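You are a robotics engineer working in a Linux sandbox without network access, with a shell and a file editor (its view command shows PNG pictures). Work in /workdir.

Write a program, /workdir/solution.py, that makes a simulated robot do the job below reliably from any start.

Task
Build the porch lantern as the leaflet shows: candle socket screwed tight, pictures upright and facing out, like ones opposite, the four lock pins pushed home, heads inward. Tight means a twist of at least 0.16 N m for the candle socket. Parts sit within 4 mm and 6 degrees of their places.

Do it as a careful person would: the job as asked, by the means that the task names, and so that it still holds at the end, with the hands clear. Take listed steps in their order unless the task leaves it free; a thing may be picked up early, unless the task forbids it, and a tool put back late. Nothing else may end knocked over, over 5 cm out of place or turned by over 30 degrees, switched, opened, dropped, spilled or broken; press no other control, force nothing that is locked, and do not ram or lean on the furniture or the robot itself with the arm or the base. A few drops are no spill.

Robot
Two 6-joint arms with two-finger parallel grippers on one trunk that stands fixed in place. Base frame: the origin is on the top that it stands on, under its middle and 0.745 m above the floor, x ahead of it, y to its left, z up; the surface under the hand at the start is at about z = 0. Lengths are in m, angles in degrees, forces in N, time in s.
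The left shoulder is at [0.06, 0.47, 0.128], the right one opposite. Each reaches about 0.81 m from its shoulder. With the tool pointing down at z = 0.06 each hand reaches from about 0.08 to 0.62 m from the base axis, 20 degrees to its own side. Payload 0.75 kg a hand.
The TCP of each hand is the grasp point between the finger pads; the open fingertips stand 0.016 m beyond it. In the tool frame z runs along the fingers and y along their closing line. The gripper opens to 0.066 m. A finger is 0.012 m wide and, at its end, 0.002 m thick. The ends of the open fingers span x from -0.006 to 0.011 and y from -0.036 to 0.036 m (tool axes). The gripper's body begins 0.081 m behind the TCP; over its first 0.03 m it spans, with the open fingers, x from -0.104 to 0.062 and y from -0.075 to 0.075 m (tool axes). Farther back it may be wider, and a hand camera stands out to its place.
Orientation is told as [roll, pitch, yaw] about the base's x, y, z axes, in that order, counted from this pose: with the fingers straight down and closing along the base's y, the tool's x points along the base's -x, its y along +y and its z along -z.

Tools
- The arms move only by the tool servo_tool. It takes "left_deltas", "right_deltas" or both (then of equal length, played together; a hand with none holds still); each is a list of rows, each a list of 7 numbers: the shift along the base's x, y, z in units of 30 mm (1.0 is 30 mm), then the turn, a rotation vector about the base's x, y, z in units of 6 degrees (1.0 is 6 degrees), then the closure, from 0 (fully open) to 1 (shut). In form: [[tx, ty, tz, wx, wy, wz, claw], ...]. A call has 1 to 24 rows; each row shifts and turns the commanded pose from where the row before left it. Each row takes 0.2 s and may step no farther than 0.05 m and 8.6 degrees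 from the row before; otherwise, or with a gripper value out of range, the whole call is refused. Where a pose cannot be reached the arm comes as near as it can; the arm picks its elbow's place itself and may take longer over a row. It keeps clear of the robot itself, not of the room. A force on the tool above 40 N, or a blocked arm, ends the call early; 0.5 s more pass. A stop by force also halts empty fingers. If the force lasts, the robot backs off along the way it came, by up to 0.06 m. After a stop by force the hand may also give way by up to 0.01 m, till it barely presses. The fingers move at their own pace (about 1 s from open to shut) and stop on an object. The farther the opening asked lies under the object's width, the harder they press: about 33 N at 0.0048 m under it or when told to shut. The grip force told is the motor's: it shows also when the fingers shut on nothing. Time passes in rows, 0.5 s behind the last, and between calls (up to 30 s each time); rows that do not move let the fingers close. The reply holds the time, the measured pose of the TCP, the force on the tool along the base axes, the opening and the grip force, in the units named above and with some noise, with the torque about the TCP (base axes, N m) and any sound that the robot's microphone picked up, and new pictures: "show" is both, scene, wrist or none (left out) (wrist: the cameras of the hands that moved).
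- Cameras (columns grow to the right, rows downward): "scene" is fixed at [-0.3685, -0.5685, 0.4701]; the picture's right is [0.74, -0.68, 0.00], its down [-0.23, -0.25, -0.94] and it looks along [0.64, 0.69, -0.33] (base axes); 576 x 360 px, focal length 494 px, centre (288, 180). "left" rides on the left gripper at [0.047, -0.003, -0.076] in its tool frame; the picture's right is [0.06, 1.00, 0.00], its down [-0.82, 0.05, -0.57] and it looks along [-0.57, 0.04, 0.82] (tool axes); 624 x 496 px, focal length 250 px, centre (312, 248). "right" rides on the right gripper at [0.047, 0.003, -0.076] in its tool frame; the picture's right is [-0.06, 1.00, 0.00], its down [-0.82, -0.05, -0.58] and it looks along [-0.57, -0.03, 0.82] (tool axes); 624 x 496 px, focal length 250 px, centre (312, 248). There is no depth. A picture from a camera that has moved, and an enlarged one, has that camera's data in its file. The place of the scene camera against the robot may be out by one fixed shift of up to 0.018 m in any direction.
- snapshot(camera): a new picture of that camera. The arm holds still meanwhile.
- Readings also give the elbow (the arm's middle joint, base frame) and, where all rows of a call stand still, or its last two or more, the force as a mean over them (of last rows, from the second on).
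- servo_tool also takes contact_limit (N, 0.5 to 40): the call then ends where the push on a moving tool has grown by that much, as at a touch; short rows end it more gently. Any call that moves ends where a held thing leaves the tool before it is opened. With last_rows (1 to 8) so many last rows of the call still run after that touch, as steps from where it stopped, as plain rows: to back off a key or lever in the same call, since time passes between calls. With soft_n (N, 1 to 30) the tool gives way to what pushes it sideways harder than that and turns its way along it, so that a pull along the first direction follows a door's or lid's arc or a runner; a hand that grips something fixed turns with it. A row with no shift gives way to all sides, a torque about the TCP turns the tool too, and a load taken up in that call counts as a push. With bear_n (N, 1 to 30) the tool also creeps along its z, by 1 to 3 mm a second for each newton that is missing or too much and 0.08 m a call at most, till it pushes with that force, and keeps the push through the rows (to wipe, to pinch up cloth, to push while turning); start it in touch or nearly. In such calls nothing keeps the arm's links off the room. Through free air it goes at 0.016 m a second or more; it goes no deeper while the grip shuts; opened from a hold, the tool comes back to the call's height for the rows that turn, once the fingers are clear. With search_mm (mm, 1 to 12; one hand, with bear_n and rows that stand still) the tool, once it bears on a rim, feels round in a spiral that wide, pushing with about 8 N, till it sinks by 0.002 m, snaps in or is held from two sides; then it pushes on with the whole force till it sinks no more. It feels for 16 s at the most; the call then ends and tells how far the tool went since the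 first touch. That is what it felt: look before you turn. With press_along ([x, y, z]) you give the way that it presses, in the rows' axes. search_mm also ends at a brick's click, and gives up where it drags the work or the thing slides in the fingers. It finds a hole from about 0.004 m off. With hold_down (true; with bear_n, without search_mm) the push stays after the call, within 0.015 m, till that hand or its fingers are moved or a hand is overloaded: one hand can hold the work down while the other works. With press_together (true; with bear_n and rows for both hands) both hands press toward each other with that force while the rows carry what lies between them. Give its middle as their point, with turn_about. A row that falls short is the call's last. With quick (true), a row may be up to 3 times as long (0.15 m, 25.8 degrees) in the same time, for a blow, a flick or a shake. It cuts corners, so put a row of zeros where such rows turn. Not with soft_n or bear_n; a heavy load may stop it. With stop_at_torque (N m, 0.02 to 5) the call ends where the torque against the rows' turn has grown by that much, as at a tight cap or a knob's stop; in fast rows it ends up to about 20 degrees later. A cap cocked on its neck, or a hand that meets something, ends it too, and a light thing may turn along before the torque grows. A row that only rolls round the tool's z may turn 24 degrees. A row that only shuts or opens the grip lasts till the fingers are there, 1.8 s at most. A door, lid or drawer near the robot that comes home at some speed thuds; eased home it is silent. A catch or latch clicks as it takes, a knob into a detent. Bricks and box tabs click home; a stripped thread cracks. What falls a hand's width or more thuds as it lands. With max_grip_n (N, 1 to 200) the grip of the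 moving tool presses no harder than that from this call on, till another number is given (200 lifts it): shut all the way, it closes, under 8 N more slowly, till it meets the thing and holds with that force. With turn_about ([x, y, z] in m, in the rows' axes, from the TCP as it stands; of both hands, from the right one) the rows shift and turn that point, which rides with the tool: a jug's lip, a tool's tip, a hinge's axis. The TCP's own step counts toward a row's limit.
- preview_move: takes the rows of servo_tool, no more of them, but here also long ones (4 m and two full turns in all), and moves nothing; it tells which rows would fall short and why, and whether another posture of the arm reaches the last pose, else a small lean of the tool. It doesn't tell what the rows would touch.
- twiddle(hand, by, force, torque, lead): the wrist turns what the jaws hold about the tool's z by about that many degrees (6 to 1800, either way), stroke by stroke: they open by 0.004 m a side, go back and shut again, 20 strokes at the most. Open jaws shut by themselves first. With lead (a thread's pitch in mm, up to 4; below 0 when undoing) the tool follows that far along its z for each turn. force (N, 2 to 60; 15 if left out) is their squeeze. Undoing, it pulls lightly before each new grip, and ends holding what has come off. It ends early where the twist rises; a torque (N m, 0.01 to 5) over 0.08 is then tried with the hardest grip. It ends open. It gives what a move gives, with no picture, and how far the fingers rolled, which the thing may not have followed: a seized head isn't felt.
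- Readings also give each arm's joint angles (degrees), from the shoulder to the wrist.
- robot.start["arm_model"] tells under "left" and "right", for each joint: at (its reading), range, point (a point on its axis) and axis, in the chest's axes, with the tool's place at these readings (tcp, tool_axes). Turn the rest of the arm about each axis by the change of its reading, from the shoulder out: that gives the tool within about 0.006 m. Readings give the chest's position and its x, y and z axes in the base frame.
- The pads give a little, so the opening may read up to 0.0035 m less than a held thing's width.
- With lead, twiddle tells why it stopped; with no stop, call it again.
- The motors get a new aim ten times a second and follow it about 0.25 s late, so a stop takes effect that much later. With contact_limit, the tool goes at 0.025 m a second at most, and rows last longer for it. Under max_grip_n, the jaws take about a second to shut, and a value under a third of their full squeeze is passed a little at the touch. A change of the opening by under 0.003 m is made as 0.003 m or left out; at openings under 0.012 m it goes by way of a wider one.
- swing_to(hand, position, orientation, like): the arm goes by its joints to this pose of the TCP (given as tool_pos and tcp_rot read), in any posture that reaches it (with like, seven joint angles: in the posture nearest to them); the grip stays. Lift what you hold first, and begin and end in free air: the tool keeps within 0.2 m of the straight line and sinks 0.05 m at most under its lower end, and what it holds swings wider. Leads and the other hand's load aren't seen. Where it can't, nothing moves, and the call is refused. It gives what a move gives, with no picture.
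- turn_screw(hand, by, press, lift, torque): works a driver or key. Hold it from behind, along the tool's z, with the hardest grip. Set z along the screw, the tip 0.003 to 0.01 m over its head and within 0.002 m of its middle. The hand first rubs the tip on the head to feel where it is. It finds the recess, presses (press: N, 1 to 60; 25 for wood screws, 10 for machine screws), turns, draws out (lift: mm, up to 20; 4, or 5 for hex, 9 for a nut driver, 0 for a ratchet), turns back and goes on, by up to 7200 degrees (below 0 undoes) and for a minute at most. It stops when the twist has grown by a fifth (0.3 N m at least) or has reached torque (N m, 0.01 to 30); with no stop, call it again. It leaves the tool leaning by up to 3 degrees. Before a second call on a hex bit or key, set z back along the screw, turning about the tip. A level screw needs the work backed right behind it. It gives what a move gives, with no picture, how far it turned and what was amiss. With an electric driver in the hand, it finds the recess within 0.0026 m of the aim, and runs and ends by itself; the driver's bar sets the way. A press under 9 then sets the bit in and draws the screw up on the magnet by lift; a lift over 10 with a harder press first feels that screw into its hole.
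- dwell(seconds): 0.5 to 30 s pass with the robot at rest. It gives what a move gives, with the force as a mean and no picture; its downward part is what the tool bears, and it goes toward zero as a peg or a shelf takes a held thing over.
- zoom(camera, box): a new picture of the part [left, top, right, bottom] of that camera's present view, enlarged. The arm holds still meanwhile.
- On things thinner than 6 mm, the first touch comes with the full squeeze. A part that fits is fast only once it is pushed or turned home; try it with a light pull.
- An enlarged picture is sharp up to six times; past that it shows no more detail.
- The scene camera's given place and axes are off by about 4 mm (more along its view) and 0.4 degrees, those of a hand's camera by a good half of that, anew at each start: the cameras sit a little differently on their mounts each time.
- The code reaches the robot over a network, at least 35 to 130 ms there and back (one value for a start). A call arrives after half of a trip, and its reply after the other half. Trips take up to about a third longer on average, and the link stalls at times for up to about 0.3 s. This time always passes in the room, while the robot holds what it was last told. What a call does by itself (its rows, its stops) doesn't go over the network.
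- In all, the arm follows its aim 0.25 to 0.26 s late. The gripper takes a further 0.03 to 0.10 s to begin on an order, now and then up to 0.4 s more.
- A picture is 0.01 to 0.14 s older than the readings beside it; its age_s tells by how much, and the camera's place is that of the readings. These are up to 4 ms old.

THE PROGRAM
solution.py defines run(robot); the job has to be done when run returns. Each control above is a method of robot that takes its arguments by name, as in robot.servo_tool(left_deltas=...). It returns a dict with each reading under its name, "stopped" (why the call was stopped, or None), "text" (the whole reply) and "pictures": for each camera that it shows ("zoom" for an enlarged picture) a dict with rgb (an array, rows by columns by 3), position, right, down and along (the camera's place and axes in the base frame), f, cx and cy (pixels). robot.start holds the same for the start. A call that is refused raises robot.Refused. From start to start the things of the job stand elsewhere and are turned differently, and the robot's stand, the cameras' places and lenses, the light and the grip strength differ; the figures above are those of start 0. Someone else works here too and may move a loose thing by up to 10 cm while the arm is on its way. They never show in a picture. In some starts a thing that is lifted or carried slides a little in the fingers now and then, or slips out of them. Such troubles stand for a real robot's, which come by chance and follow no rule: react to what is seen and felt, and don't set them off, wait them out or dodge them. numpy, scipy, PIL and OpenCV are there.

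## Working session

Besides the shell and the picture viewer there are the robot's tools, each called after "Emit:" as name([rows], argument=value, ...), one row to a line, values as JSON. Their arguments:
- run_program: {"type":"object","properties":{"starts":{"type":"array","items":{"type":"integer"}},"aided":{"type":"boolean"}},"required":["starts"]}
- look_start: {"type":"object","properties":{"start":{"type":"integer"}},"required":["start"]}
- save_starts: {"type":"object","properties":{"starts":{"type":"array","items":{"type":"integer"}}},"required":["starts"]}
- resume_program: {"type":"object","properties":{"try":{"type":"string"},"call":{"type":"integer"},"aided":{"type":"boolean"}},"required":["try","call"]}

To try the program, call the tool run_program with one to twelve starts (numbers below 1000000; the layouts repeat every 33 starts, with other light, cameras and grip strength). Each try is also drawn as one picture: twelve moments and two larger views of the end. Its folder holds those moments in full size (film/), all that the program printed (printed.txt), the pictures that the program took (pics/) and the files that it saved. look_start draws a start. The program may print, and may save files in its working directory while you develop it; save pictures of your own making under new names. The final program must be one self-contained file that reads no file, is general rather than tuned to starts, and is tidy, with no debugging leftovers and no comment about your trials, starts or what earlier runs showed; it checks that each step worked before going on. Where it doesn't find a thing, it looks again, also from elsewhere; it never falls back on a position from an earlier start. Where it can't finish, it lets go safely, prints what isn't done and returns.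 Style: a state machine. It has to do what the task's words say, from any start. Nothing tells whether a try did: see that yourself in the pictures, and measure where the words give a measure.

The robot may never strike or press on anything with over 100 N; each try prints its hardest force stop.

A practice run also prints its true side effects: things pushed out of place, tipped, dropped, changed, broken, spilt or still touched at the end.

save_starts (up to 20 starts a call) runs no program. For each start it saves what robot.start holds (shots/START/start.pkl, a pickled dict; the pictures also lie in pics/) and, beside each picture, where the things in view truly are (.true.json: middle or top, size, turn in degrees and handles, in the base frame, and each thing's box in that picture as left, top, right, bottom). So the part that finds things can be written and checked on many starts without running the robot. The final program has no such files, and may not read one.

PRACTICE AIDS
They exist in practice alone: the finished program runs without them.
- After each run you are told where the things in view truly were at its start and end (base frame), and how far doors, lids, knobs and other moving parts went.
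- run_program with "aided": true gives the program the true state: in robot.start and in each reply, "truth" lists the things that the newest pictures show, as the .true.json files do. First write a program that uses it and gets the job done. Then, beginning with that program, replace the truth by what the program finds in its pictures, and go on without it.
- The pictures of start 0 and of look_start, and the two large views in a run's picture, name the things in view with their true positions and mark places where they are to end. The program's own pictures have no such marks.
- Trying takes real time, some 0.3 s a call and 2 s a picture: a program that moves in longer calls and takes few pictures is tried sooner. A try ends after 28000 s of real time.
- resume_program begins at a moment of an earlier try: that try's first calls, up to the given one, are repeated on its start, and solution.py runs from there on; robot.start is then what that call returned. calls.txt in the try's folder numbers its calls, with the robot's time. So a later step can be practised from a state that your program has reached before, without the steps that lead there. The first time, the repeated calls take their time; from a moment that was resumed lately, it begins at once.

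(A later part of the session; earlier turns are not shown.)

```bash
cd /workdir && cat src/e_arm.py src/f_find.py src/g_plan.py
```

```text
# ---------------------------------------------------------------- the arms

WIDEST = 0.066
PLAY = np.array([0.16, 0.40, 0.37, 0.15, 0.17, 0.10]) * DEG
JOINT_OFFSETS = np.diag((np.array([1.5, 1.5, 1.5, 4, 3, 4]) * DEG) ** 2)
SHOULDER_MOUNT = spread(6, 0.3)
CAMERA_MOUNT = spread(2.5, 0.25)
STRAY = spread(0.4, 0.14)


def camera_pose(data):
    left, _, right = np.linalg.svd(np.array([data['right'], data['down'], data['along']]).T)
    return pose(data['position'], left @ right)


class Arm:
    """One arm: its calibration, its readings and its moves. Joint angles are as they are read."""

    def __init__(self, world, link, name):
        self.world, self.link, self.name = world, link, name
        self.side = 1 if name == 'left' else -1
        self.nominal = pose((0.06, self.side * 0.47, 0.128))
        self.shoulder = Node(world, None, self.nominal, SHOULDER_MOUNT)
        self.linkage = Linkage(world, self.shoulder, JOINT_OFFSETS)
        self.tool = Node(world, self.linkage, np.eye(4), STRAY)
        start = link.robot.start
        self.mount = inverse(self.read_pose(start)) @ camera_pose(start['pictures'][name])
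        self.camera = Camera(world, name, self.tool, self.mount, CAMERA_MOUNT, start['pictures'][name])
        self.command = inverse(self.nominal) @ self.read_pose(start)
        self.closure, self.held, self.sag = 0.0, None, np.zeros(6)
        self.read(start)
        world.arms.append(self)

    @property
    def joints(self):
        return self.linkage.readings

    def doubt_calibration(self):
        self.shoulder.forget(SHOULDER_MOUNT)
        self.linkage.forget(JOINT_OFFSETS)
        self.tool.forget(STRAY)
        self.camera.forget(CAMERA_MOUNT)
        self.shoulder.local, self.camera.local = self.nominal, self.mount

    def read_pose(self, reply):
        rotation = Rotation.from_euler('xyz', reply[self.name + '_tcp_rot'], degrees=True)
        return pose(reply[self.name + '_tool_pos'], rotation.as_matrix() @ TOOL_DOWN)

    def read(self, reply):
        self.opening = reply[self.name + '_grip_width']
        self.squeeze = reply[self.name + '_gripper_force']
        self.torque = np.array(reply[self.name + '_ft_torque'])
        self.stand_at(self.read_pose(reply))

    def stand_at(self, read_pose):
        self.set_joints(solve_joints(inverse(self.nominal) @ read_pose))

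    def set_joints(self, joints):
        self.tool.fade(np.exp(-norm(joints - self.joints) / 0.8), STRAY)
        self.linkage.readings = joints

    def pose(self):
        return self.tool.pose()

    def pose_at(self, joints):
        return self.shoulder.local @ forward(joints + self.linkage.offsets) @ self.tool.local

    def joints_for(self, tool):
        wanted = inverse(self.shoulder.local) @ tool @ inverse(self.tool.local)
        return solve_joints(wanted) - self.linkage.offsets

    def room(self, joints):
        """How far the joints are from their nearest limit; negative beyond it."""
        cranked = joints[2] + self.linkage.offsets[2] - JOINT_LOW[2]
        return min((joints - JOINT_LOW).min(), (JOINT_HIGH - joints).min(), cranked)

    def solids(self, joints=None, opening=None):
        joints = self.joints if joints is None else joints
        upper, fore, tool = (self.shoulder.local @ link
                             for link in links(joints + self.linkage.offsets))
        tool = tool @ self.tool.local
        fingers = finger_poses(self.opening if opening is None else opening)
        return [(tool @ finger, FINGER) for finger in fingers] + \
            [(tool, PALM), (fore, FOREARM_LINK), (upper, UPPER_LINK)]

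    def row(self, aim):
        """The servo row that takes the commanded pose to an aim; shifts count in 0.1 mm."""
        shift = (aim[:3, 3] - self.command[:3, 3]).round(4)
        rotation = turn_vector(aim[:3, :3] @ self.command[:3, :3].T)
        self.command = pose(self.command[:3, 3] + shift, aim[:3, :3])
        return [float(value) for value in (*shift / 0.03, *rotation / (6 * DEG), self.closure)]

    def rows(self, aims, pace):
        """Rows through joint aims, none longer than the pace allows."""
        rows, last = [], solve_joints(self.command)
        for aim in aims:
            step = difference(forward(last), forward(aim))
            count = int(max(norm(step[:3]) / pace, norm(step[3:]) / (pace * 3),
                            np.abs(aim - last).max() / (pace * 3.5))) + 1
            rows += [self.row(forward(last + (aim - last) * (k + 1) / count)) for k in range(count)]
            last = aim
        return rows

    def send(self, rows, **options):
        """Plays servo rows; gives the reason if they were stopped."""
        for first in range(0, len(rows), 24):
            reply = self.link.call('servo_tool', **{self.name + '_deltas': rows[first:first + 24]},
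                                   **options)
            if reply['stopped']:
                self.command = forward(self.joints)
                return reply['stopped']
        return None

    def follow(self, path, pace=0.03, free=True, **options):
        """Moves through joint angles, leading each joint by its sag and its friction.

        In free air the miss at the end corrects the estimate of the sag.
        """
        aims, last, lead = [], self.joints, np.zeros(6)
        for joints in path:
            moving = np.abs(joints - last) > 0.02 * DEG
            lead = np.where(moving, PLAY * np.sign(joints - last), lead)
            last = np.where(moving, joints, last)
            aims.append(joints + lead - self.sag)
        stopped = self.send(self.rows(aims + aims[-1:], pace), **options)
        if free and not stopped:
            miss = np.clip(self.joints - path[-1], -0.6 * DEG, 0.6 * DEG)
            self.sag = np.clip(self.sag + 0.5 * miss * (lead != 0), -1.2 * DEG, 1.2 * DEG)
        return stopped

    def anchor(self):
        """Makes the pose where the tool is the commanded one."""
        self.command = forward(self.joints)
        read = self.nominal @ self.command
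        angles = Rotation.from_matrix(read[:3, :3] @ TOOL_DOWN).as_euler('xyz', degrees=True)
        self.link.call('swing_to', hand=self.name, position=read[:3, 3].tolist(), orientation=angles.tolist())

    def line(self, goal, start=None, step=0.008):
        """Joint angles along a straight line of the tool."""
        start = self.pose() if start is None else start
        offset = difference(start, goal)
        count = int(max(norm(offset[:3]) / step, norm(offset[3:]) / (6 * step))) + 1
        return [self.joints_for(start @ small_pose(offset * (k + 1) / count)) for k in range(count)]

    def glide(self, goal, step=0.008, **options):
        path = self.line(goal, step=step)
        if min(self.room(joints) for joints in path) < -3 * DEG:
            raise StepFailed(f'the {self.name} arm cannot follow a straight line there')
        return self.follow(path, **options)

    def advance(self, goal, points, way, step, steer_to=0.0, most_lag=7 * MM):
        """Moves along a way in short steps and steers points that ride on the tool towards their goals.

        Steering ends `steer_to` before the goal. Gives what is left of the way, once the tool is
        there or lags too far behind its command.
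        """
        riding, lag, before = apply(inverse(goal), points), 0.0, None
        while True:
            places = apply(self.pose(), riding)
            miss = (points - places).mean(0)
            left = miss @ way
            lag = 0.0 if before is None else max(lag + left - before, 0)
            if left < step / 3 or lag > most_lag:
                return left
            rotation = turn_vector(goal @ inverse(self.pose()))
            rotation *= 0.6 * max(0, 1 - 0.25 * DEG / (norm(rotation) + 1e-9)) * (left > steer_to)
            shift = 0.7 * (miss - left * way) * (left > steer_to) + way * min(step, max(left, 1.2 * MM))
            before = left - shift @ way
            shift += np.cross(rotation, self.pose()[:3, 3] - places.mean(0))
            aim = pose(self.command[:3, 3] + shift, turn(rotation) @ self.command[:3, :3])
            if self.send([self.row(aim), self.row(aim)]):
                return left

    def push(self, shift):
        """Shifts the command alone; against a stop each millimetre gives about a newton."""
        aim = pose(shift) @ self.command
        return self.send([self.row(blend(self.command, aim, 0.5)), self.row(aim)])

    def relax(self):
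        """Takes back what the command lies beyond the tool."""
        self.follow([self.joints], free=False)

    def roll(self, angle, step, **options):
        """Turns the last joint alone, keeping the push of the others."""
        count = int(abs(angle) / step) + 1
        rows = [self.row(self.command @ pose(rotation=rot_z(angle / count))) for _ in range(count)]
        return self.send(rows, **options)

    def twist(self):
        """The torque with which the work resists a turn about the tool's z, as a mean of readings."""
        readings = []
        for _ in range(3):
            self.send([self.row(self.command)] * 2)
            readings.append(-self.torque @ self.pose()[:3, 2])
        return np.mean(readings)

    def set_opening(self, opening, **options):
        self.closure = float(np.clip(1 - opening / WIDEST, 0, 1))
        rows = [[0.0] * 6 + [self.closure]] * 3
        self.link.call('servo_tool', **{self.name + '_deltas': rows}, **options)


class Link:
    """The calls to the robot; each reply brings the arms' readings up to date."""

    def __init__(self, robot, world):
        self.robot, self.world = robot, world

    def call(self, name, **arguments):
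        try:
            reply = getattr(self.robot, name)(**arguments)
        except self.robot.Refused as refusal:
            raise StepFailed(f'{name} was refused: {refusal}') from refusal
        for arm in self.world.arms:
            if arm.name + '_tool_pos' in reply:
                arm.read(reply)
        return reply


# ---------------------------------------------------------------- finding things by colour

TABLE_HUE = np.array([0.25, 0.32])
# Ranges of log brightness, log red/green and log green/blue, counted from the table's colour.
COLOURS = {
    'dark': ((-0.95, -0.1), (-0.14, 0.08), (-0.34, -0.11)),
    'red': ((-1.8, 0.2), (0.12, 0.9), (-0.25, 0.3)),
    'brass': ((-1.6, 0.6), (-0.15, 0.4), (0.17, 1.5)),
    'wood': ((0.22, 1.2), (-0.3, -0.06), (-0.15, 0.06)),
    'wax': ((0.25, 1.2), (-0.3, -0.11), (-0.25, -0.08)),
    'paper': ((0.05, 1.3), (-0.42, -0.13), (-0.48, -0.16)),
    'maple': ((-1.8, 0.3), (0.5, 2.5), (-0.6, 0.3)),
    'pine': ((-2.0, 0.0), (-1.6, -0.42), (-0.4, 0.6)),
}


def log_colours(rgb):
    logs = np.log(cv2.GaussianBlur(rgb.astype(np.float32), (0, 0), 0.7) + 8)
    return np.dstack([logs.mean(2), logs[..., 0] - logs[..., 1], logs[..., 1] - logs[..., 2]])


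def in_work_area(points):
    return ((points[..., :2] > WORK_AREA[0]) & (points[..., :2] < WORK_AREA[1])).all(-1)


class Pattern:
    """Points of a resting shape that show its colour from above, and points that do not."""

    def __init__(self, shape, colour, marks, blanks, step, least, height=0.0, yaws=None):
        self.shape, self.colour, self.least, self.height = shape, colour, least, height * MM
        self.marks, self.blanks, self.step = np.vstack(marks) * MM, np.vstack(blanks) * MM, step * MM
        reach = norm((self.marks - self.marks[0])[:, :2], axis=1).max()
        count = int(2 * np.pi / shape.symmetry * reach / self.step) + 1 if shape.symmetry else 1
        self.yaws = np.arange(count) * 2 * np.pi / max(shape.symmetry, 1) / count if yaws is None else yaws


def lattice(xs, ys, zs):
    return np.array(list(itertools.product(xs, ys, zs)), float)


def border(half, z, count=4):
    return along(np.array(outline(rectangle(half, half, z))), np.full(4, count))[0]


POST_PLACES = rectangle(32.5, 32.5, 31)
RACK_FLOOR = 8


def post_set_shape():
    """The holder with its posts, as far as they look the same in any turn."""
    solids, edges = [box(56, 56, 0, 31)], wires(box(56, 56, 0, 31))
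    for x, y, z in POST_PLACES:
        shaft, head = box(11, 11, z, z + POST_BODY, x, y), box(6, 6, z + POST_BODY, z + POST_TOP, x, y)
        solids += [shaft, head]
        edges += wires(shaft) + uprights(head)
    return Shape(solids, edges, symmetry=4)


def rail_shape():
    """The top rail of a panel, which shows from above however the panels hide each other."""
    rail = box(PANEL_HALF_WIDTH, 2.5, PANEL_HEIGHT - 9, PANEL_HEIGHT)
    return Shape([rail], outline(rail[4:]) + uprights(rail), symmetry=2)


PATTERNS = {
    'base': Pattern(BASE, 'dark', [lattice((12, -12, 34, -34), (20, -20, 36, -36), [BASE_TOP]),
                                   border(70, BASE_TOP)], [border(92, BASE_TOP)], 7, 0.72),
    'leaflet': Pattern(LEAFLET, 'paper', [on_leaflet((0, -100, 100, -200, 200), (10, 50, 130, 200, 290))],
                       [lattice([-14], np.arange(-200, 201, 50), [0]), on_leaflet((-228, 228), (0, 15, 30))],
                       10, 0.5, yaws=np.arange(-24, 25, 3) * DEG),
    'post holder': Pattern(post_set_shape(), 'red',
                           [place + lattice([0], [0], (165, 135, 100, 60, 15)) for place in POST_PLACES],
                           [lattice((-60, 0, 60), (-32, 32), (100, 165)),
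                            lattice((-32, 32), (-60, 0, 60), (100, 165)),
                            POST_PLACES + (0, 0, 190)], 5, 0.5),
    'panel': Pattern(rail_shape(), 'wood',
                     [lattice((0, -12, 12, -24, 24, -36, 36, -49, 49), [0], [PANEL_HEIGHT])],
                     [lattice((-30, 0, 30), (-9, 9), [PANEL_HEIGHT]),
                      lattice((-59, -58, 58, 59), (-1, 1), [PANEL_HEIGHT])], 2, 0.65, RACK_FLOOR),
    'frame': Pattern(FRAME, 'dark', [lattice((35, -35), [0], [12]), border(68, 12), border(53, 12, 3)],
                     [border(88, 12), lattice((-25, 0, 25), (-29, 29), [12])], 6, 0.6),
    'socket': Pattern(SOCKET, 'brass', [[(0, 0, 28)], circle(16, 29, 12)], [circle(30, 26, 12)], 3, 0.55),
    'candle': Pattern(CANDLE, 'wax', [circle(9, 50, 6), circle(14, 50, 10)], [circle(25, 50, 12)],
                      3, 0.5),
    'pin': Pattern(PIN, 'wood', [[(-7, 0, 16)], lattice((-10, -4), (-3, 3), [16]),
                                 lattice((8, 12, 16, 20, 23), [0], [6])],
                   [lattice((12, 20), (-8, 8), [6]), [(33, 0, 6), (-21, 0, 16), (-7, 12, 16),
                                                      (-7, -12, 16)]], 1.6, 0.55),
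}


class Colours:
    """A picture's colours, counted from the table's, and which pixels show no known thing."""

    def __init__(self, world, picture):
        self.picture, self.where = picture, picture.camera.pose()
        self.values = log_colours(picture.rgb)
        grid = np.stack(np.meshgrid(*(np.arange(3, size + 3, 6) for size in picture.size)), -1)
        ground = self.on_plane(grid.reshape(-1, 2), 0.0)
        clear = ~world.screen(picture.camera, self.where)(apply(inverse(self.where), ground))
        self.clear = clear.reshape(grid.shape[:2])
        cells = np.minimum(grid.reshape(-1, 2), picture.size - 1)[clear & in_work_area(ground)]
        table = self.values[cells[:, 1], cells[:, 0]]
        table = table[(np.abs(table[:, 1:] - TABLE_HUE) < 0.09).all(1)]
        if len(table) > 700:
            picture.camera.table_colours.append(np.median(table, axis=0))
        self.values -= np.median(picture.camera.table_colours or [(4.75, *TABLE_HUE)], axis=0)

    def on_plane(self, pixels, height):
        """Where the pixels' rays meet a level plane, or else a point far along them."""
        rays = np.c_[(pixels - self.picture.centre) / self.picture.focal, np.ones(len(pixels))]
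        rays = rays @ self.where[:3, :3].T
        length = (self.where[2, 3] - height) / np.maximum(-rays[:, 2:], 1e-6)
        return self.where[:3, 3] + rays * np.clip(length, 0.01, 2)

    def mask(self, colour):
        low, high = np.array(COLOURS[colour]).T
        return ((self.values > low) & (self.values < high)).all(2)

    def sample(self, mask, points):
        """The mask at points of the base frame, and which of them can be told."""
        pixels = self.picture.project(apply(inverse(self.where), points))
        x, y = np.moveaxis(np.clip(pixels.round(), 0, self.picture.size - 1).astype(int), -1, 0)
        return mask[y, x], self.picture.contains(pixels, 0) & self.clear[y // 6, x // 6]

    def candidates(self, pattern, count=4):
        """The resting poses at which a pattern matches best."""
        mask = self.mask(pattern.colour)
        y, x = np.nonzero(mask)
        keys = self.on_plane(np.c_[x, y][self.clear[y // 6, x // 6]], pattern.marks[0, 2] + pattern.height)
        keys = keys[in_work_area(keys)]
        keys = keys[np.unique(np.round(keys[:, :2] / pattern.step) @ (1, 4096), return_index=True)[1]]
        keys = keys[RANDOM.permutation(len(keys))[:2500]]
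        scores, poses = [], []
        for yaw in pattern.yaws:
            origins = keys - rot_z(yaw) @ pattern.marks[0]
            score = np.zeros(len(keys))
            for points, sign, share in ((pattern.marks, 1, 0.75), (pattern.blanks, -1, 0.5)):
                hits, told = self.sample(mask, origins[:, None] + points @ rot_z(yaw).T)
                score += sign * (hits & told).sum(1) / np.maximum(told.sum(1), 1)
                score -= told.mean(1) < share
            scores.append(score)
            poses.append(np.c_[origins[:, :2], np.full(len(keys), yaw)])
        scores, poses, found = np.concatenate(scores), np.concatenate(poses), []
        while len(found) < count and len(scores) and scores.max() > pattern.least:
            x, y, yaw = poses[(scores + 1e-3 * RANDOM.random(len(scores))).argmax()]
            found.append(pose((x, y, pattern.height), rot_z(yaw)))
            scores[norm(poses[:, :2] - (x, y), axis=1) < min(pattern.shape.radius, 0.025) + 3 * pattern.step] = -1
        return found


# ---------------------------------------------------------------- keeping clear

TRAVEL_MARGIN = 14 * MM
FAR = 35 * MM
OUTSIDE_HEIGHT = 0.27


class Room:
    """What one arm has to keep clear of, as points on the surfaces."""

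    def __init__(self, arm, skip=(), extra=(), slack=0.0):
        world = arm.world
        self.arm, self.floor, self.area = arm, world.floor - slack, world.area
        self.overreach = min(arm.room(arm.joints), 0) - 1.5 * DEG
        solids = world.solids([arm, arm.held, *skip]) + [(*solid, None) for solid in extra]
        solids += [(other.shoulder.local, PEDESTAL, None) for other in world.arms]
        clouds = [np.c_[apply(where, shape.skin),
                        np.full(len(shape.skin), 12 * MM if isinstance(owner, Arm) else 0)]
                  for where, shape, owner in solids]
        self.cloud = np.vstack(clouds)
        self.pedestal = np.arange(len(self.cloud)) >= sum(len(cloud) for cloud in clouds[:-2])

    @staticmethod
    def distance(where, shape, cloud):
        local = (cloud[:, :3] - where[:3, 3]) @ where[:3, :3]
        near = (np.abs(local - shape.centre) < shape.half + FAR).all(1)
        return (shape.distance(local[near]) - cloud[near, 3]).min() if near.any() else FAR

    def gap(self, where, shape, cloud):
        """The gap to the things, to the floor and to what may stand outside the work area."""
        corners = apply(where, shape.corners)
        inside = np.minimum(corners[:, :2] - self.area[0], self.area[1] - corners[:, :2]).min(1)
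        return min(self.distance(where, shape, cloud), corners[:, 2].min() - self.floor,
                   np.maximum(inside + TRAVEL_MARGIN, corners[:, 2] - OUTSIDE_HEIGHT).min())

    def clearance(self, joints, opening=None, load=None):
        """The least gap round the arm and a load (shape, pose in the tool); negative if none."""
        arm = self.arm
        if arm.room(joints) < self.overreach:
            return -1.0
        solids = arm.solids(joints, opening)
        tool = solids[2][0]
        near = self.cloud[((self.cloud[:, :3] - tool[:3, 3]) ** 2).sum(1) < 0.28 ** 2]
        gaps = [self.gap(*solids[0], near), self.gap(*solids[1], near),
                self.gap(*solids[2], near) - 5 * MM,
                self.distance(*solids[3], self.cloud[~self.pedestal]) - 10 * MM,
                apply(solids[3][0], FOREARM_LINK.corners)[:, 2].min() - self.floor - 10 * MM,
                self.distance(*solids[4], self.cloud[~self.pedestal & (self.cloud[:, 2] > 0.15)]) - 10 * MM]
        if load:
            gaps.append(self.gap(tool @ load[1], load[0], near))
        return min(gaps)

    def free_roll(self, sense, opening):
        """How far the last joint can turn one way."""
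        joints, step = self.arm.joints.copy(), np.r_[np.zeros(5), sense * 6 * DEG]
        while abs(joints[5] + step[5]) < 160 * DEG or joints[5] * sense < 0:
            if self.clearance(joints + step, opening) < 6 * MM:
                break
            joints += step
        return joints[5] - self.arm.joints[5]

    def route(self, goal, start=None):
        """Joint angles from the present ones to a goal, round everything in the way."""
        arm = self.arm
        start = arm.joints if start is None else start
        load = arm.held and (arm.held.shape, arm.held.local)
        ends = [(arm.pose_at(joints), self.clearance(joints, load=load)) for joints in (start, goal)]

        def passable(joints):
            tool = arm.pose_at(joints)
            if load and tilt_of(tool @ load[1]) > 0.4 + max(tilt_of(end @ load[1]) for end, _ in ends):
                return False
            need = min(TRAVEL_MARGIN, *(gap - 1.5 * MM + 0.15 * norm(tool[:3, 3] - end[:3, 3])
                                        for end, gap in ends))
            return self.clearance(joints, load=load) >= need

        nodes = [start, goal] + [arm.joints_for(raised(end, height))
                                 for end, _ in ends for height in (0.03, 0.07, 0.12, 0.18)]
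        blocked, cleared = set(), set()
        for _ in range(4):
            nodes = nodes[:2] + [joints for joints in nodes[2:] if arm.room(joints) > 0 and passable(joints)]
            while True:
                chain = shortest_chain(nodes, blocked)
                if chain is None:
                    break
                legs = [(a, b) for a, b in zip(chain, chain[1:]) if leg_key(a, b) not in cleared]
                for a, b in legs:
                    steps = joint_line(a, b)
                    if not all(passable(steps[k]) for k in RANDOM.permutation(len(steps) - 1)):
                        blocked.add(leg_key(a, b))
                        break
                    cleared.add(leg_key(a, b))
                else:
                    return chain[1:]
            for _ in range(30):
                end = ends[RANDOM.integers(2)][0]
                place = blend(ends[0][0], ends[1][0], RANDOM.random())[:3, 3] + RANDOM.normal(0, 0.08, 3)
                place[2] = RANDOM.uniform(0.15, 0.42)
                nodes.append(arm.joints_for(pose(place, rot_z(RANDOM.normal(0, 1)) @ end[:3, :3])))
        raise StepFailed(f'no free way for the {arm.name} arm')


JOINT_LEVERS = np.array([0.55, 0.5, 0.45, 0.25, 0.3, 0.12])


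def leg_key(start, end):
    return start.tobytes(), end.tobytes()


def joint_line(start, end):
    count = int(norm((end - start) * JOINT_LEVERS) / 0.016) + 1
    return [start + (end - start) * (k + 1) / count for k in range(count)]


def shortest_chain(nodes, blocked):
    """The shortest way from the first node to the second that takes no blocked leg."""
    scaled = np.array(nodes) * JOINT_LEVERS
    lengths = norm(scaled[:, None] - scaled, axis=2) + 0.01
    for (i, a), (j, b) in itertools.product(enumerate(nodes), repeat=2):
        if leg_key(a, b) in blocked:
            lengths[i, j] = 0
    total, before = dijkstra(lengths, indices=0, return_predecessors=True)
    chain = [1]
    while np.isfinite(total[1]) and chain[0] != 0:
        chain.insert(0, before[chain[0]])
    return [nodes[index] for index in chain] if np.isfinite(total[1]) else None


def travel(arm, joints):
    """Takes an arm through free air to joint angles."""
    chain = [arm.joints] + Room(arm).route(joints)
    path = [step for a, b in zip(chain, chain[1:]) for step in joint_line(a, b)[::-2][::-1]]
    stopped = arm.follow(path + path[-1:], pace=0.025 if arm.held else 0.04)
    if stopped:
        raise StepFailed(f'the {arm.name} arm was stopped on its way: {stopped}')
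    if norm(arm.pose()[:3, 3] - arm.pose_at(joints)[:3, 3]) > 6 * MM:
        arm.follow([joints])
```

```bash
cd /workdir && cat src/h_eyes.py src/i_grips.py
```

```text
# ---------------------------------------------------------------- looking

SIGHT = np.array([-0.12, 0.0, 0.993])
RESTING = spread([15, 15, 0.4], [0.2, 0.2, 10])
LEANING = spread([15, 15, 0.5], [2.5, 0.3, 10])
SHOVED = spread([5, 5, 0.1], [0.1, 0.1, 3])
SHIFTED = spread(5, 5)
MOTIF = lattice(np.arange(-24, 25, 3), [-3.2], np.arange(45, 100, 3)) * MM


class Eyes:
    """Aims the cameras, takes pictures and works them into the estimate."""

    def __init__(self, world, link):
        self.world, self.link = world, link
        start = link.robot.start['pictures']
        self.scene = Camera(world, 'scene', None, camera_pose(start['scene']), spread(12, 0.45),
                            start['scene'])
        self.cells = lattice(*(np.arange(low + 0.02, high, 0.035) for low, high in WORK_AREA.T), [0.02])
        self.times_seen = np.zeros(len(self.cells))
        self.picture = None

    def shoot(self, camera, points=None, margin=0.012):
        """A picture, enlarged to the given points; None if they are out of view."""
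        if points is None:
            data = self.link.call('snapshot', camera=camera.name)['pictures'][camera.name]
        else:
            seen = apply(inverse(camera.pose()), points)
            pixels = camera.lens.project(seen)
            if not camera.lens.contains(pixels, -20).any():
                return None
            scale = camera.lens.focal / max(np.median(seen[:, 2]), 0.03)
            low, high = (np.clip(ends, 0, camera.lens.size) for ends in
                         (pixels.min(0) - margin * scale, pixels.max(0) + margin * scale))
            share = np.clip(max(*(high - low) / camera.lens.size, scale / 5000), 1 / 6, 1)
            size = camera.lens.size * share
            corner = np.clip((low + high - size) / 2, 0, camera.lens.size - size)
            box = [float(value) for value in (*corner, *corner + size)]
            data = self.link.call('zoom', camera=camera.name, box=box)['pictures']['zoom']
        for arm in self.world.arms:
            if arm.camera is camera:
                arm.stand_at(camera_pose(data) @ inverse(arm.mount))
        return Picture(data, camera)

    def measure(self, picture, watched=()):
        """Fits the known bodies in a picture, the large and steady ones first."""
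        bodies = sorted((body for body in self.world.bodies if body.shape is not LEAFLET), key=lambda body: (
            body.shape is not BASE, body not in watched, -body.shape.radius))
        slacks = {body: SHOVED if body.shape is BASE else SHIFTED
                  for body in bodies if body in watched or body.shape is BASE}
        return self.world.measure(picture, bodies, slacks)

    def look(self, camera, watched, points=None, margin=0.012):
        """Measures what shows in a picture of some bodies; gives those that are where they seem."""
        points = np.vstack([body.corners() for body in watched]) if points is None else points
        self.picture = self.shoot(camera, points, margin)
        fits = self.measure(self.picture, watched) if self.picture else {}
        return [body for body, fit in fits.items() if fit.good]

    def orient(self, post):
        """Lets the last picture vote on which way a post's grooves and hole face; True if that is new."""
        local = post.local
        for quarter in range(4):
            post.local = local @ pose(rotation=rot_z(quarter * np.pi / 2))
            fit = self.world.fit(self.picture, post, 1.0)
            post.votes[quarter] += (fit.matches - 0.5).sum() if fit else 0
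        best = int(post.votes.argmax())
        post.local, post.votes = local @ pose(rotation=rot_z(best * np.pi / 2)), np.roll(post.votes, -best)
        if best:
            post.forget(spread(0.6, [0.5, 0.5, 2]))
        return best != 0

    def identify(self, panel):
        """Tells from the last picture which tree a panel shows, and on which side."""
        camera, colours = self.picture.camera, Colours(self.world, self.picture)
        for half_turn in (np.eye(4), pose(rotation=rot_z(np.pi))):
            points = apply(panel.pose() @ half_turn, MOTIF)
            points = points[self.in_view(camera, camera.pose(), points, lens=self.picture)]
            counts = {kind: colours.sample(colours.mask(kind), points)[0].sum() for kind in ('maple', 'pine')}
            kind = max(counts, key=counts.get)
            if counts[kind] > max(12, 0.15 * len(points), 4 * min(counts.values())):
                panel.put(panel.parent, panel.pose() @ half_turn, spread(1, [1, 0.3, 1]))
                panel.kind = kind
                return

    def in_view(self, camera, where, points, skip=(), lens=None):
        seen, lens = apply(inverse(where), points), lens or camera.lens
        visible = lens.contains(lens.project(seen), 8)
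        visible[visible] = ~self.world.screen(camera, where, skip)(seen[visible])
        return visible

    def viewpoints(self, arm, target, distances, count=60, spin=0.5):
        """Joint angles at which the arm's camera has a target in its clear upper half."""
        offset = target - arm.shoulder.local[:3, 3]
        found = []
        for _ in range(count * 25):
            rotation = tool_rotation(np.arctan2(offset[1], offset[0]) + RANDOM.uniform(-1.7, 1.7),
                                     RANDOM.uniform(-0.2, 1.4), RANDOM.uniform(-spin, spin))
            place = target - rotation @ (SIGHT * RANDOM.uniform(*distances) + arm.mount[:3, 3])
            joints = arm.joints_for(pose(place, rotation))
            if arm.room(joints) > 4 * DEG and np.abs(joints[3]) < 2 and place[0] > 0.1:
                found.append(joints)
            if len(found) == count:
                break
        return found

    def take_best(self, arm, views, worth, extra=()):
        """Moves the arm to the worthiest of the views that it can get to."""
        room = Room(arm, extra=extra)
        views = [joints for joints in views if room.clearance(joints) > TRAVEL_MARGIN + 4 * MM]
        values = [worth(joints, arm.pose_at(joints) @ arm.camera.local)
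                  - 0.15 * norm((joints - arm.joints) * JOINT_LEVERS) for joints in views]
        for index in np.argsort(values)[::-1][:4]:
            try:
                room.route(views[index])
            except StepFailed:
                continue
            travel(arm, views[index])
            return True
        return False

    def aim(self, arm, points, skip=(), distances=(0.16, 0.42), unlike=(), extra=(), steep=0.6):
        """Moves an arm to where its camera sees the points well, from a new side if need be."""
        target = points.mean(0)

        def worth(_, where):
            line = where[:3, 3] - target
            direction = line / norm(line)
            likeness = max([abs(direction @ other) for other in unlike], default=0)
            return 2 * self.in_view(arm.camera, where, points, skip).mean() - 1.2 * norm(line) \
                - likeness ** 2 - 0.6 * abs(direction[2] - steep)
        return self.take_best(arm, self.viewpoints(arm, target, distances), worth, extra)

    def line_of_sight(self, camera, points):
        line = camera.pose()[:3, 3] - points.mean(0)
        return line / norm(line)

    def scan(self, arm, wanted, focus=None):
        """Looks at the part of the table seen least, and finds what it can of the wanted bodies."""
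        need = 0.35 ** self.times_seen * (1 if focus is None else
                                          np.exp(-norm(self.cells - focus, axis=1) / 0.12))
        near = need * (norm(self.cells - arm.shoulder.local[:3, 3], axis=1) < 0.68)
        targets = self.cells[RANDOM.choice(len(near), 12, p=near ** 2 / (near ** 2).sum())]

        def covered(where):
            offsets = where[:3, 3] - self.cells
            return self.in_view(arm.camera, where, self.cells) \
                & (norm(offsets, axis=1) < 0.62) & (norm(offsets[:, :2], axis=1) < 1.2 * offsets[:, 2])
        views = [view for target in targets for view in self.viewpoints(arm, target, (0.34, 0.5), 5, 1.5)]
        self.take_best(arm, views, lambda _, where: 4 * need[covered(where)].sum() / need.sum())
        self.spot(arm.camera, wanted)
        self.times_seen += covered(arm.camera.pose())

    def spot(self, camera, wanted):
        """Finds wanted bodies in a camera's present view."""
        picture = self.shoot(camera)
        self.measure(picture)
        for name, pattern in PATTERNS.items():
            missing = [body for body in wanted if body.name == name and not body.known]
            guesses = Colours(self.world, picture).candidates(pattern, len(missing) + 1) if missing else []
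            for guess in guesses:
                close = picture
                if missing and pattern.shape.radius < 0.06:
                    close = self.shoot(camera, apply(guess, pattern.shape.corners), 0.025)
                    guess = next(iter(Colours(self.world, close).candidates(pattern, 1)), None)
                if missing and guess is not None and self.confirm(close, missing[0], pattern, guess):
                    missing.pop(0)

    def confirm(self, picture, body, pattern, guess):
        """Takes a guess as the body's pose if the edges bear it out."""
        shape, body.shape = body.shape, pattern.shape
        body.put(None, guess, LEANING if shape is PANEL else RESTING)
        scale = picture.focal / norm(picture.camera.pose()[:3, 3] - body.middle())
        fit = self.world.fit(picture, body, 2 + 1.2 * pattern.step * scale)
        body.known = bool(fit and fit.good and fit.support > 0.58)
        if body.known:
            self.world.absorb(picture.camera, body, fit)
        body.shape = shape
        return body.known

    def calibrate(self, arm, base, count):
        """Pictures of the base from postures that differ as much as they can."""
        top = apply(base.pose(), rectangle(80, 80, BASE_TOP) * MM)
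        postures, album = [arm.joints], []
        for _ in range(count + 3):
            def worth(joints, where):
                novelty = min(norm((joints - other) * (2, 2, 2, 1, 1, 0.6)) for other in postures)
                return novelty + 2 * self.in_view(arm.camera, where, top, [base]).mean()
            self.take_best(arm, self.viewpoints(arm, top.mean(0), (0.3, 0.55), spin=1.6), worth)
            picture = self.shoot(arm.camera, apply(base.pose(), BASE.corners), 0.05)
            postures.append(arm.joints)
            fit = self.world.fit(picture, base)
            if fit and fit.good and fit.count > 60:
                self.world.absorb(arm.camera, base, fit)
                album.append((arm, arm.joints, fit))
            if len(album) == count:
                return album
        raise StepFailed(f'the {arm.name} camera does not show the base')

    def recalibrate(self, base, album):
        """Works through the calibration fits anew, now about the nearly right values."""
        present = [arm.joints for arm in self.world.arms]
        for arm in self.world.arms:
            arm.doubt_calibration()
        base.forget(RESTING)
        for arm, joints, fit in album:
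            arm.set_joints(joints)
            self.world.absorb(arm.camera, base, fit)
        for arm, joints in zip(self.world.arms, present):
            arm.set_joints(joints)


# ---------------------------------------------------------------- grips and seats

PINCH = np.array([2.5, 0, 10]) * MM
SPARE = 14 * MM
LEANS = (0, 8, 16, 24, 32, 40, 48, 56, -8, -16, -24, -32, -40)
SQUARE = (0, 90, 180, 270)
ROUND = tuple(range(0, 360, 30))


class Grip:
    """The tool's pose in a part's frame when the fingers pinch a point of it."""

    def __init__(self, point, heading, lean, width, cost=0.0, pinch=PINCH):
        rotation = tool_rotation(heading * DEG, lean * DEG)
        self.pose = pose(np.array(point) * MM - rotation @ pinch, rotation)
        self.lean, self.width = lean, width * MM
        self.cost = cost + 0.6 * (lean / 60) ** 2 + 0.25 * (lean < 0)

    def suits(self, shape):
        points = apply(inverse(self.pose), shape.skin)
        return PALM.distance(points).min() > 6 * MM and all(
            FINGER.distance(apply(inverse(finger), points)).min() > MM
            for finger in finger_poses(self.width + 8 * MM))


def low_point(lean, gap):
    """Height of the pinch at which the finger tips keep a gap over the ground."""
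    return gap + 6 * (np.cos(lean * DEG) + abs(np.sin(lean * DEG)))


def all_grips():
    grips = {
        SOCKET: [Grip((0, 0, 23), heading, lean, 42, pinch=PINCH * (0, 0, 1))
                 for heading in ROUND for lean in LEANS],
        CANDLE: [Grip((0, 0, 41), heading, lean, 34) for heading in ROUND for lean in LEANS],
        POST: [Grip((0, 0, height), heading, lean, 22, cost) for heading in SQUARE for lean in LEANS + (64,)
               for height, cost in ((126, 0), (105, 0.1), (80, 0.2))],
        PANEL: [Grip((x, 0, PANEL_HEIGHT - 7), heading, lean, 5, abs(x) / 90) for heading in (0, 180)
                for lean in LEANS + (64, 72, 80, -48, -56) for x in (0, -17, 17, -34, 34)],
        FRAME: [Grip((0, 0, low_point(lean, 2.5)), heading, lean, 24) for heading in (0, 180) for lean in LEANS],
        PIN: [Grip((-7.5, 0, low_point(lean, 3.5)), heading, lean, 12) for heading in (0, 180) for lean in LEANS],
    }
    grips[PANEL] += [Grip((side * 47, 0, height), 90 + side * 90, lean, 5, 0.2) for side in (-1, 1)
                     for height in (130, 100, 65) for lean in (30, 45, 60, 75, 90)]
    return {shape: [grip for grip in found if grip.suits(shape)] for shape, found in grips.items()}


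GRIPS = all_grips()


class Seat:
    """A place for a part: its pose on a parent, and the way in.

    The part first touches `depth` before it is home. Each pair holds a point of the part, a mate,
    and the point of the mate that the first one has to meet there.
    """

    def __init__(self, parent, local, depth=0, pairs=(), play=1.0, way=-UP, lead_in=0):
        self.parent, self.local, self.way, self.body = parent, local, np.array(way, float), None
        self.depth, self.play, self.lead_in = depth * MM, play * MM, lead_in * MM
        self.keys = np.array([key for key, _, _ in pairs], float).reshape(-1, 3) * MM
        self.mates = [mate for _, mate, _ in pairs]
        self.marks = np.array([mark for _, _, mark in pairs], float).reshape(-1, 3) * MM

    def home(self):
        return self.local if self.parent is None else self.parent.pose() @ self.local

    def targets(self):
        return np.array([apply(mate.pose(), mark) for mate, mark in zip(self.mates, self.marks)])

    def entry(self, gap):
        """The part's pose a gap before the first touch, in line with its mates as they stand."""
        where = self.home() @ pose(-self.way * self.depth)
        if self.mates:
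            targets = apply(inverse(where), self.targets())
            keys, spans = self.keys - self.keys.mean(0), targets - targets.mean(0)
            twist = rot_z(np.arctan2(np.cross(keys, spans)[:, 2].sum(), (keys * spans).sum() + 1e-9))
            where = where @ pose(targets.mean(0) - twist @ self.keys.mean(0), twist)
        return where @ pose(-self.way * gap)

    def path(self, gap):
        """Like `entry`, but past the first touch it leads over to the home pose."""
        if gap >= 0 or not self.depth:
            return self.entry(gap)
        return blend(self.entry(0), self.home(), -gap / self.depth)

    def across(self):
        return np.eye(3) - np.outer(self.way, self.way)

    def gaps(self, body):
        """How far each of the part's points is from its first touch; negative once it is in."""
        return (self.targets() - apply(body.pose(), self.keys)) @ self.home()[:3, :3] @ self.way

    def doubt(self, body):
        """Standard deviation of the sideways miss, where it is largest."""
        worst = 0.0
        for key, mate in zip(self.keys, self.mates):
            rows = self.across() @ adjoint(pose(-key))[:3]
            worst = max(worst, np.linalg.eigvalsh(rows @ body.world.doubt(mate, body) @ rows.T)[-1])
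        return np.sqrt(worst)


def turned(angle, position):
    return pose(rotation=rot_z(angle * DEG)) @ pose(np.array(position) * MM)


def socket_seats(base):
    return [Seat(base, turned(yaw, (0, 0, BASE_TOP)), STUD_TOP - BASE_TOP,
                 [((0, 0, 0), base, (0, 0, STUD_TOP))], 0.8) for yaw in ROUND]


def candle_seats(socket):
    return [Seat(socket, turned(yaw, (0, 0, SOCKET_FLOOR)), SOCKET_HEIGHT - SOCKET_FLOOR,
                 [((0, 0, 0), socket, (0, 0, SOCKET_HEIGHT))], 1.2) for yaw in ROUND]


def post_seat(base, corner):
    return Seat(base, turned(90 * corner, (-PITCH, -PITCH, BASE_TOP)), POST_FOOT,
                [((0, 0, -POST_FOOT), base, (*CORNERS[corner], BASE_TOP))], 1.0)


def panel_seat(base, posts, side):
    pairs = [((-PANEL_HALF_WIDTH, 0, 0), posts[side], (7, 0, POST_BODY)),
             ((PANEL_HALF_WIDTH, 0, 0), posts[(side + 1) % 4], (0, 7, POST_BODY))]
    return Seat(base, turned(90 * side, (0, -PITCH, BASE_TOP)), POST_BODY, pairs, 0.6,
                lead_in=POST_TOP - POST_BODY)


def frame_seat(base, posts, quarter):
    pairs = [((*corner, 0), posts[(index + quarter) % 4], (0, 0, POST_TOP))
             for index, corner in enumerate(CORNERS)]
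    return Seat(base, turned(90 * quarter, (0, 0, BASE_TOP + POST_BODY)), POST_TOP - POST_BODY, pairs, 1.0)


def pin_seat(post):
    floor = POST_BODY + FRAME_THICKNESS
    return Seat(post, turned(180, (-6, 0, floor)), 26, [((26, 0, 3), post, (6, 0, floor + 3.6))], 0.7,
                (1, 0, 0))


# ---------------------------------------------------------------- choosing the way to move a part

HOVER = 14 * MM
STANDOFF = 25 * MM


class Move:
    """One arm's share in bringing a part on: its grip, and the seat where it lets go."""

    def __init__(self, body, arm, grip, seat, short=0.0, then=None):
        self.body, self.arm, self.grip, self.seat = body, arm, grip, seat
        self.short, self.then = short, then


class Planner:
    """Rates grips by how easily the arms reach them and how much room they leave."""

    def __init__(self, world):
        self.world, self.rooms, self.known = world, {}, {}

    def room(self, arm, body):
        if (arm, body) not in self.rooms:
            self.rooms[arm, body] = Room(arm, [body, *self.world.arms], slack=7 * MM)
        return self.rooms[arm, body]

    @staticmethod
    def strain(arm, tools):
        """Cost of reaching tool poses; infinite where one is out of reach."""
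        least = np.inf
        for tool in tools:
            least = min(least, arm.room(arm.joints_for(tool)))
            if least < 0.5 * DEG:
                return np.inf
        return 1.5 * max(0, 1 - least / (12 * DEG)) ** 2 + norm(tools[0][:3, 3] - arm.nominal[:3, 3])

    @staticmethod
    def crowding(room, tools, opening):
        gap = min(room.clearance(room.arm.joints_for(tool), opening) for tool in tools)
        return np.inf if gap < 2.5 * MM else max(0, 1 - gap / (12 * MM))

    def take_cost(self, body, arm, grip, where=None, depth=None):
        """Cost of gripping a part where it is and drawing it out."""
        key = body, arm, grip, where is None or where.tobytes()
            tool = (body.pose() if where is None else where) @ grip.pose
            tools = [tool, tool @ pose(-UP * STANDOFF), raised(tool, (body.sunk if depth is None else depth) + HOVER)]
            cost = self.strain(arm, tools)
            if cost < np.inf:
                cost += self.crowding(self.room(arm, body), tools[:2], grip.width + SPARE)
            self.known[key] = cost

    def seat_cost(self, body, arm, grip, seat):
        """Cost of putting a part into a seat, and how far before home the hand has to let go."""
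        key = body.shape, arm, grip, seat
            self.known[key] = np.inf, 0.0
            home = seat.home()
            top = home @ pose(-seat.way * (seat.depth + seat.lead_in + HOVER / 2)) @ grip.pose
            strain = self.strain(arm, [top, home @ grip.pose])
            for short in SHORT_STOPS.get(body.shape, [0.0]) if strain < np.inf else ():
                tool = home @ pose(-seat.way * short) @ grip.pose
                cost = self.crowding(self.room(arm, body), [tool, tool @ pose(-UP * STANDOFF), top],
                                     grip.width + 8 * MM) + strain + short / (30 * MM)
                self.known[key] = min(self.known[key], (cost, short))
                if cost < np.inf:
                    break

    def endings(self, body, seats):
        """All ways to seat a part, the cheapest first."""
        found = [(cost + grip.cost, Move(body, arm, grip, seat, short))
                 for seat in seats for arm in self.world.arms for grip in GRIPS[body.shape]
                 if body.shape is not SOCKET or seat.parent is None or grip.lean == 0
                 for cost, short in [self.seat_cost(body, arm, grip, seat)] if cost < np.inf]
        return sorted(found, key=lambda entry: entry[0])

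    def direct(self, bodies, seats):
        """The cheapest move that one arm can make with one grip."""
        best = np.inf, None
        for cost, move in self.endings(bodies[0], seats):
            for body in bodies if cost < best[0] else ():
                total = cost + self.take_cost(body, move.arm, move.grip)
                if total < best[0]:
                    best = total, Move(body, move.arm, move.grip, move.seat, move.short)
        return best

    def beginnings(self, body):
        found = [(self.take_cost(body, arm, grip) + grip.cost, arm, grip)
                 for arm in self.world.arms for grip in GRIPS[body.shape]]
        return sorted((entry for entry in found if entry[0] < np.inf), key=lambda entry: entry[0])

    def free_spots(self, body):
        """Places on the open table in front of the robot."""
        cloud = self.room(self.world.arms[0], body).cloud
        spots = lattice(np.arange(0.14, 0.5, 0.04), np.arange(-0.24, 0.45, 0.04), [0])
        low = cloud[cloud[:, 2] < 0.2, :2]
        return [spot for spot in spots if norm(low - spot[:2], axis=1).min() > body.shape.radius + 0.04]

    def by_table(self, body, seats):
        """The cheapest move that sets a part down where another grip can bring it home."""
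        best, spots = (np.inf, None), self.free_spots(body)
        starts, ends = self.beginnings(body), self.endings(body, seats)
        for _ in range(400 if starts and ends and spots else 0):
            (first, arm, grip), (last, move) = (
                options[int(len(options) * RANDOM.random() ** 3)] for options in (starts, ends))
            spot = Seat(None, pose(spots[RANDOM.integers(len(spots))], rot_z(RANDOM.uniform(0, 2 * np.pi))))
            cost = first + last + self.strain(arm, [spot.home() @ grip.pose])
            if cost + self.strain(move.arm, [spot.home() @ move.grip.pose]) < best[0]:
                cost = first + last + self.take_cost(body, move.arm, move.grip, spot.home(), 0) \
                    + self.take_cost(body, arm, grip, spot.home(), 0)
                best = min(best, (cost, Move(body, arm, grip, spot)), key=lambda entry: entry[0])
        return best

    @staticmethod
    def hand_gap(first, second):
        """The room between two hands on one part, as the second comes and the first leaves."""
        def parts(grip, back):
            tool = grip.pose @ pose(-UP * back)
            return [(tool @ finger, FINGER) for finger in finger_poses(grip.width + SPARE)] + [(tool, PALM)]
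        return min(shape.distance(apply(inverse(where) @ frame, other.skin)).min()
                   for where, shape in parts(first, 0) for frame, other in parts(second, 0))

    def by_hand(self, body, seats):
        """The cheapest move that passes a part in the air to the hand that brings it home."""
        best = np.inf, None
        starts, ends = self.beginnings(body), self.endings(body, seats)
        pairs = sorted(((first + last, arm, grip, move) for first, arm, grip in starts for last, move in ends
                        if arm is not move.arm and norm(grip.pose[:3, 3] - move.grip.pose[:3, 3]) > 0.05
                        and grip.pose[:3, 2] @ move.grip.pose[:3, 2] < 0.6), key=lambda entry: entry[0])
        tried = 0
        for cost, arm, grip, move in pairs:
            if tried == 12 or cost > best[0]:
                break
            if self.hand_gap(grip, move.grip) < HAND_GAP:
                continue
            tried += 1
            for _ in range(120):
                where = pose(RANDOM.uniform((0.14, -0.2, 0.06), (0.4, 0.2, 0.24)), rot_z(RANDOM.uniform(0, 2 * np.pi)))
                total = cost + sum(self.strain(hand, [where @ hold.pose, where @ hold.pose @ pose(-UP * 0.06)])
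                                   for hand, hold in ((arm, grip), (move.arm, move.grip))) + where[2, 3]
                if total < best[0] and self.meeting_is_free(body, where, arm, grip, move):
                    best = total, Move(body, arm, grip, Seat(None, where), then=move)
        return best

    def meeting_is_free(self, body, where, arm, grip, move):
        joints = arm.joints_for(where @ grip.pose)
        if self.room(arm, body).clearance(joints, grip.width, (body.shape, inverse(grip.pose))) < 22 * MM:
            return False
        room = Room(move.arm, [body, *self.world.arms], arm.solids(joints, grip.width))
        return all(room.clearance(move.arm.joints_for(where @ move.grip.pose @ pose(-UP * back)),
                                  move.grip.width + SPARE) > 15 * MM for back in (0, 0.06))

    def best(self, bodies, seats):
        """The best first move towards seating one of the bodies in one of the seats."""
        cost, move = self.direct(bodies, seats)
        if cost > DIRECT_LIMIT:
            relay = self.by_hand if bodies[0].shape is PANEL else self.by_table
            for body in bodies:
                other_cost, other = relay(body, seats)
                if other_cost - RELAY_BONUS < cost:
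                    cost, move = other_cost - RELAY_BONUS, other
        return cost, move


SHORT_STOPS = {PANEL: [0.0, 8 * MM, 16 * MM, 24 * MM, 32 * MM, 40 * MM, 48 * MM], PIN: [7 * MM]}
HAND_GAP = 25 * MM
DIRECT_LIMIT = 4.0
RELAY_BONUS = 0.0
```

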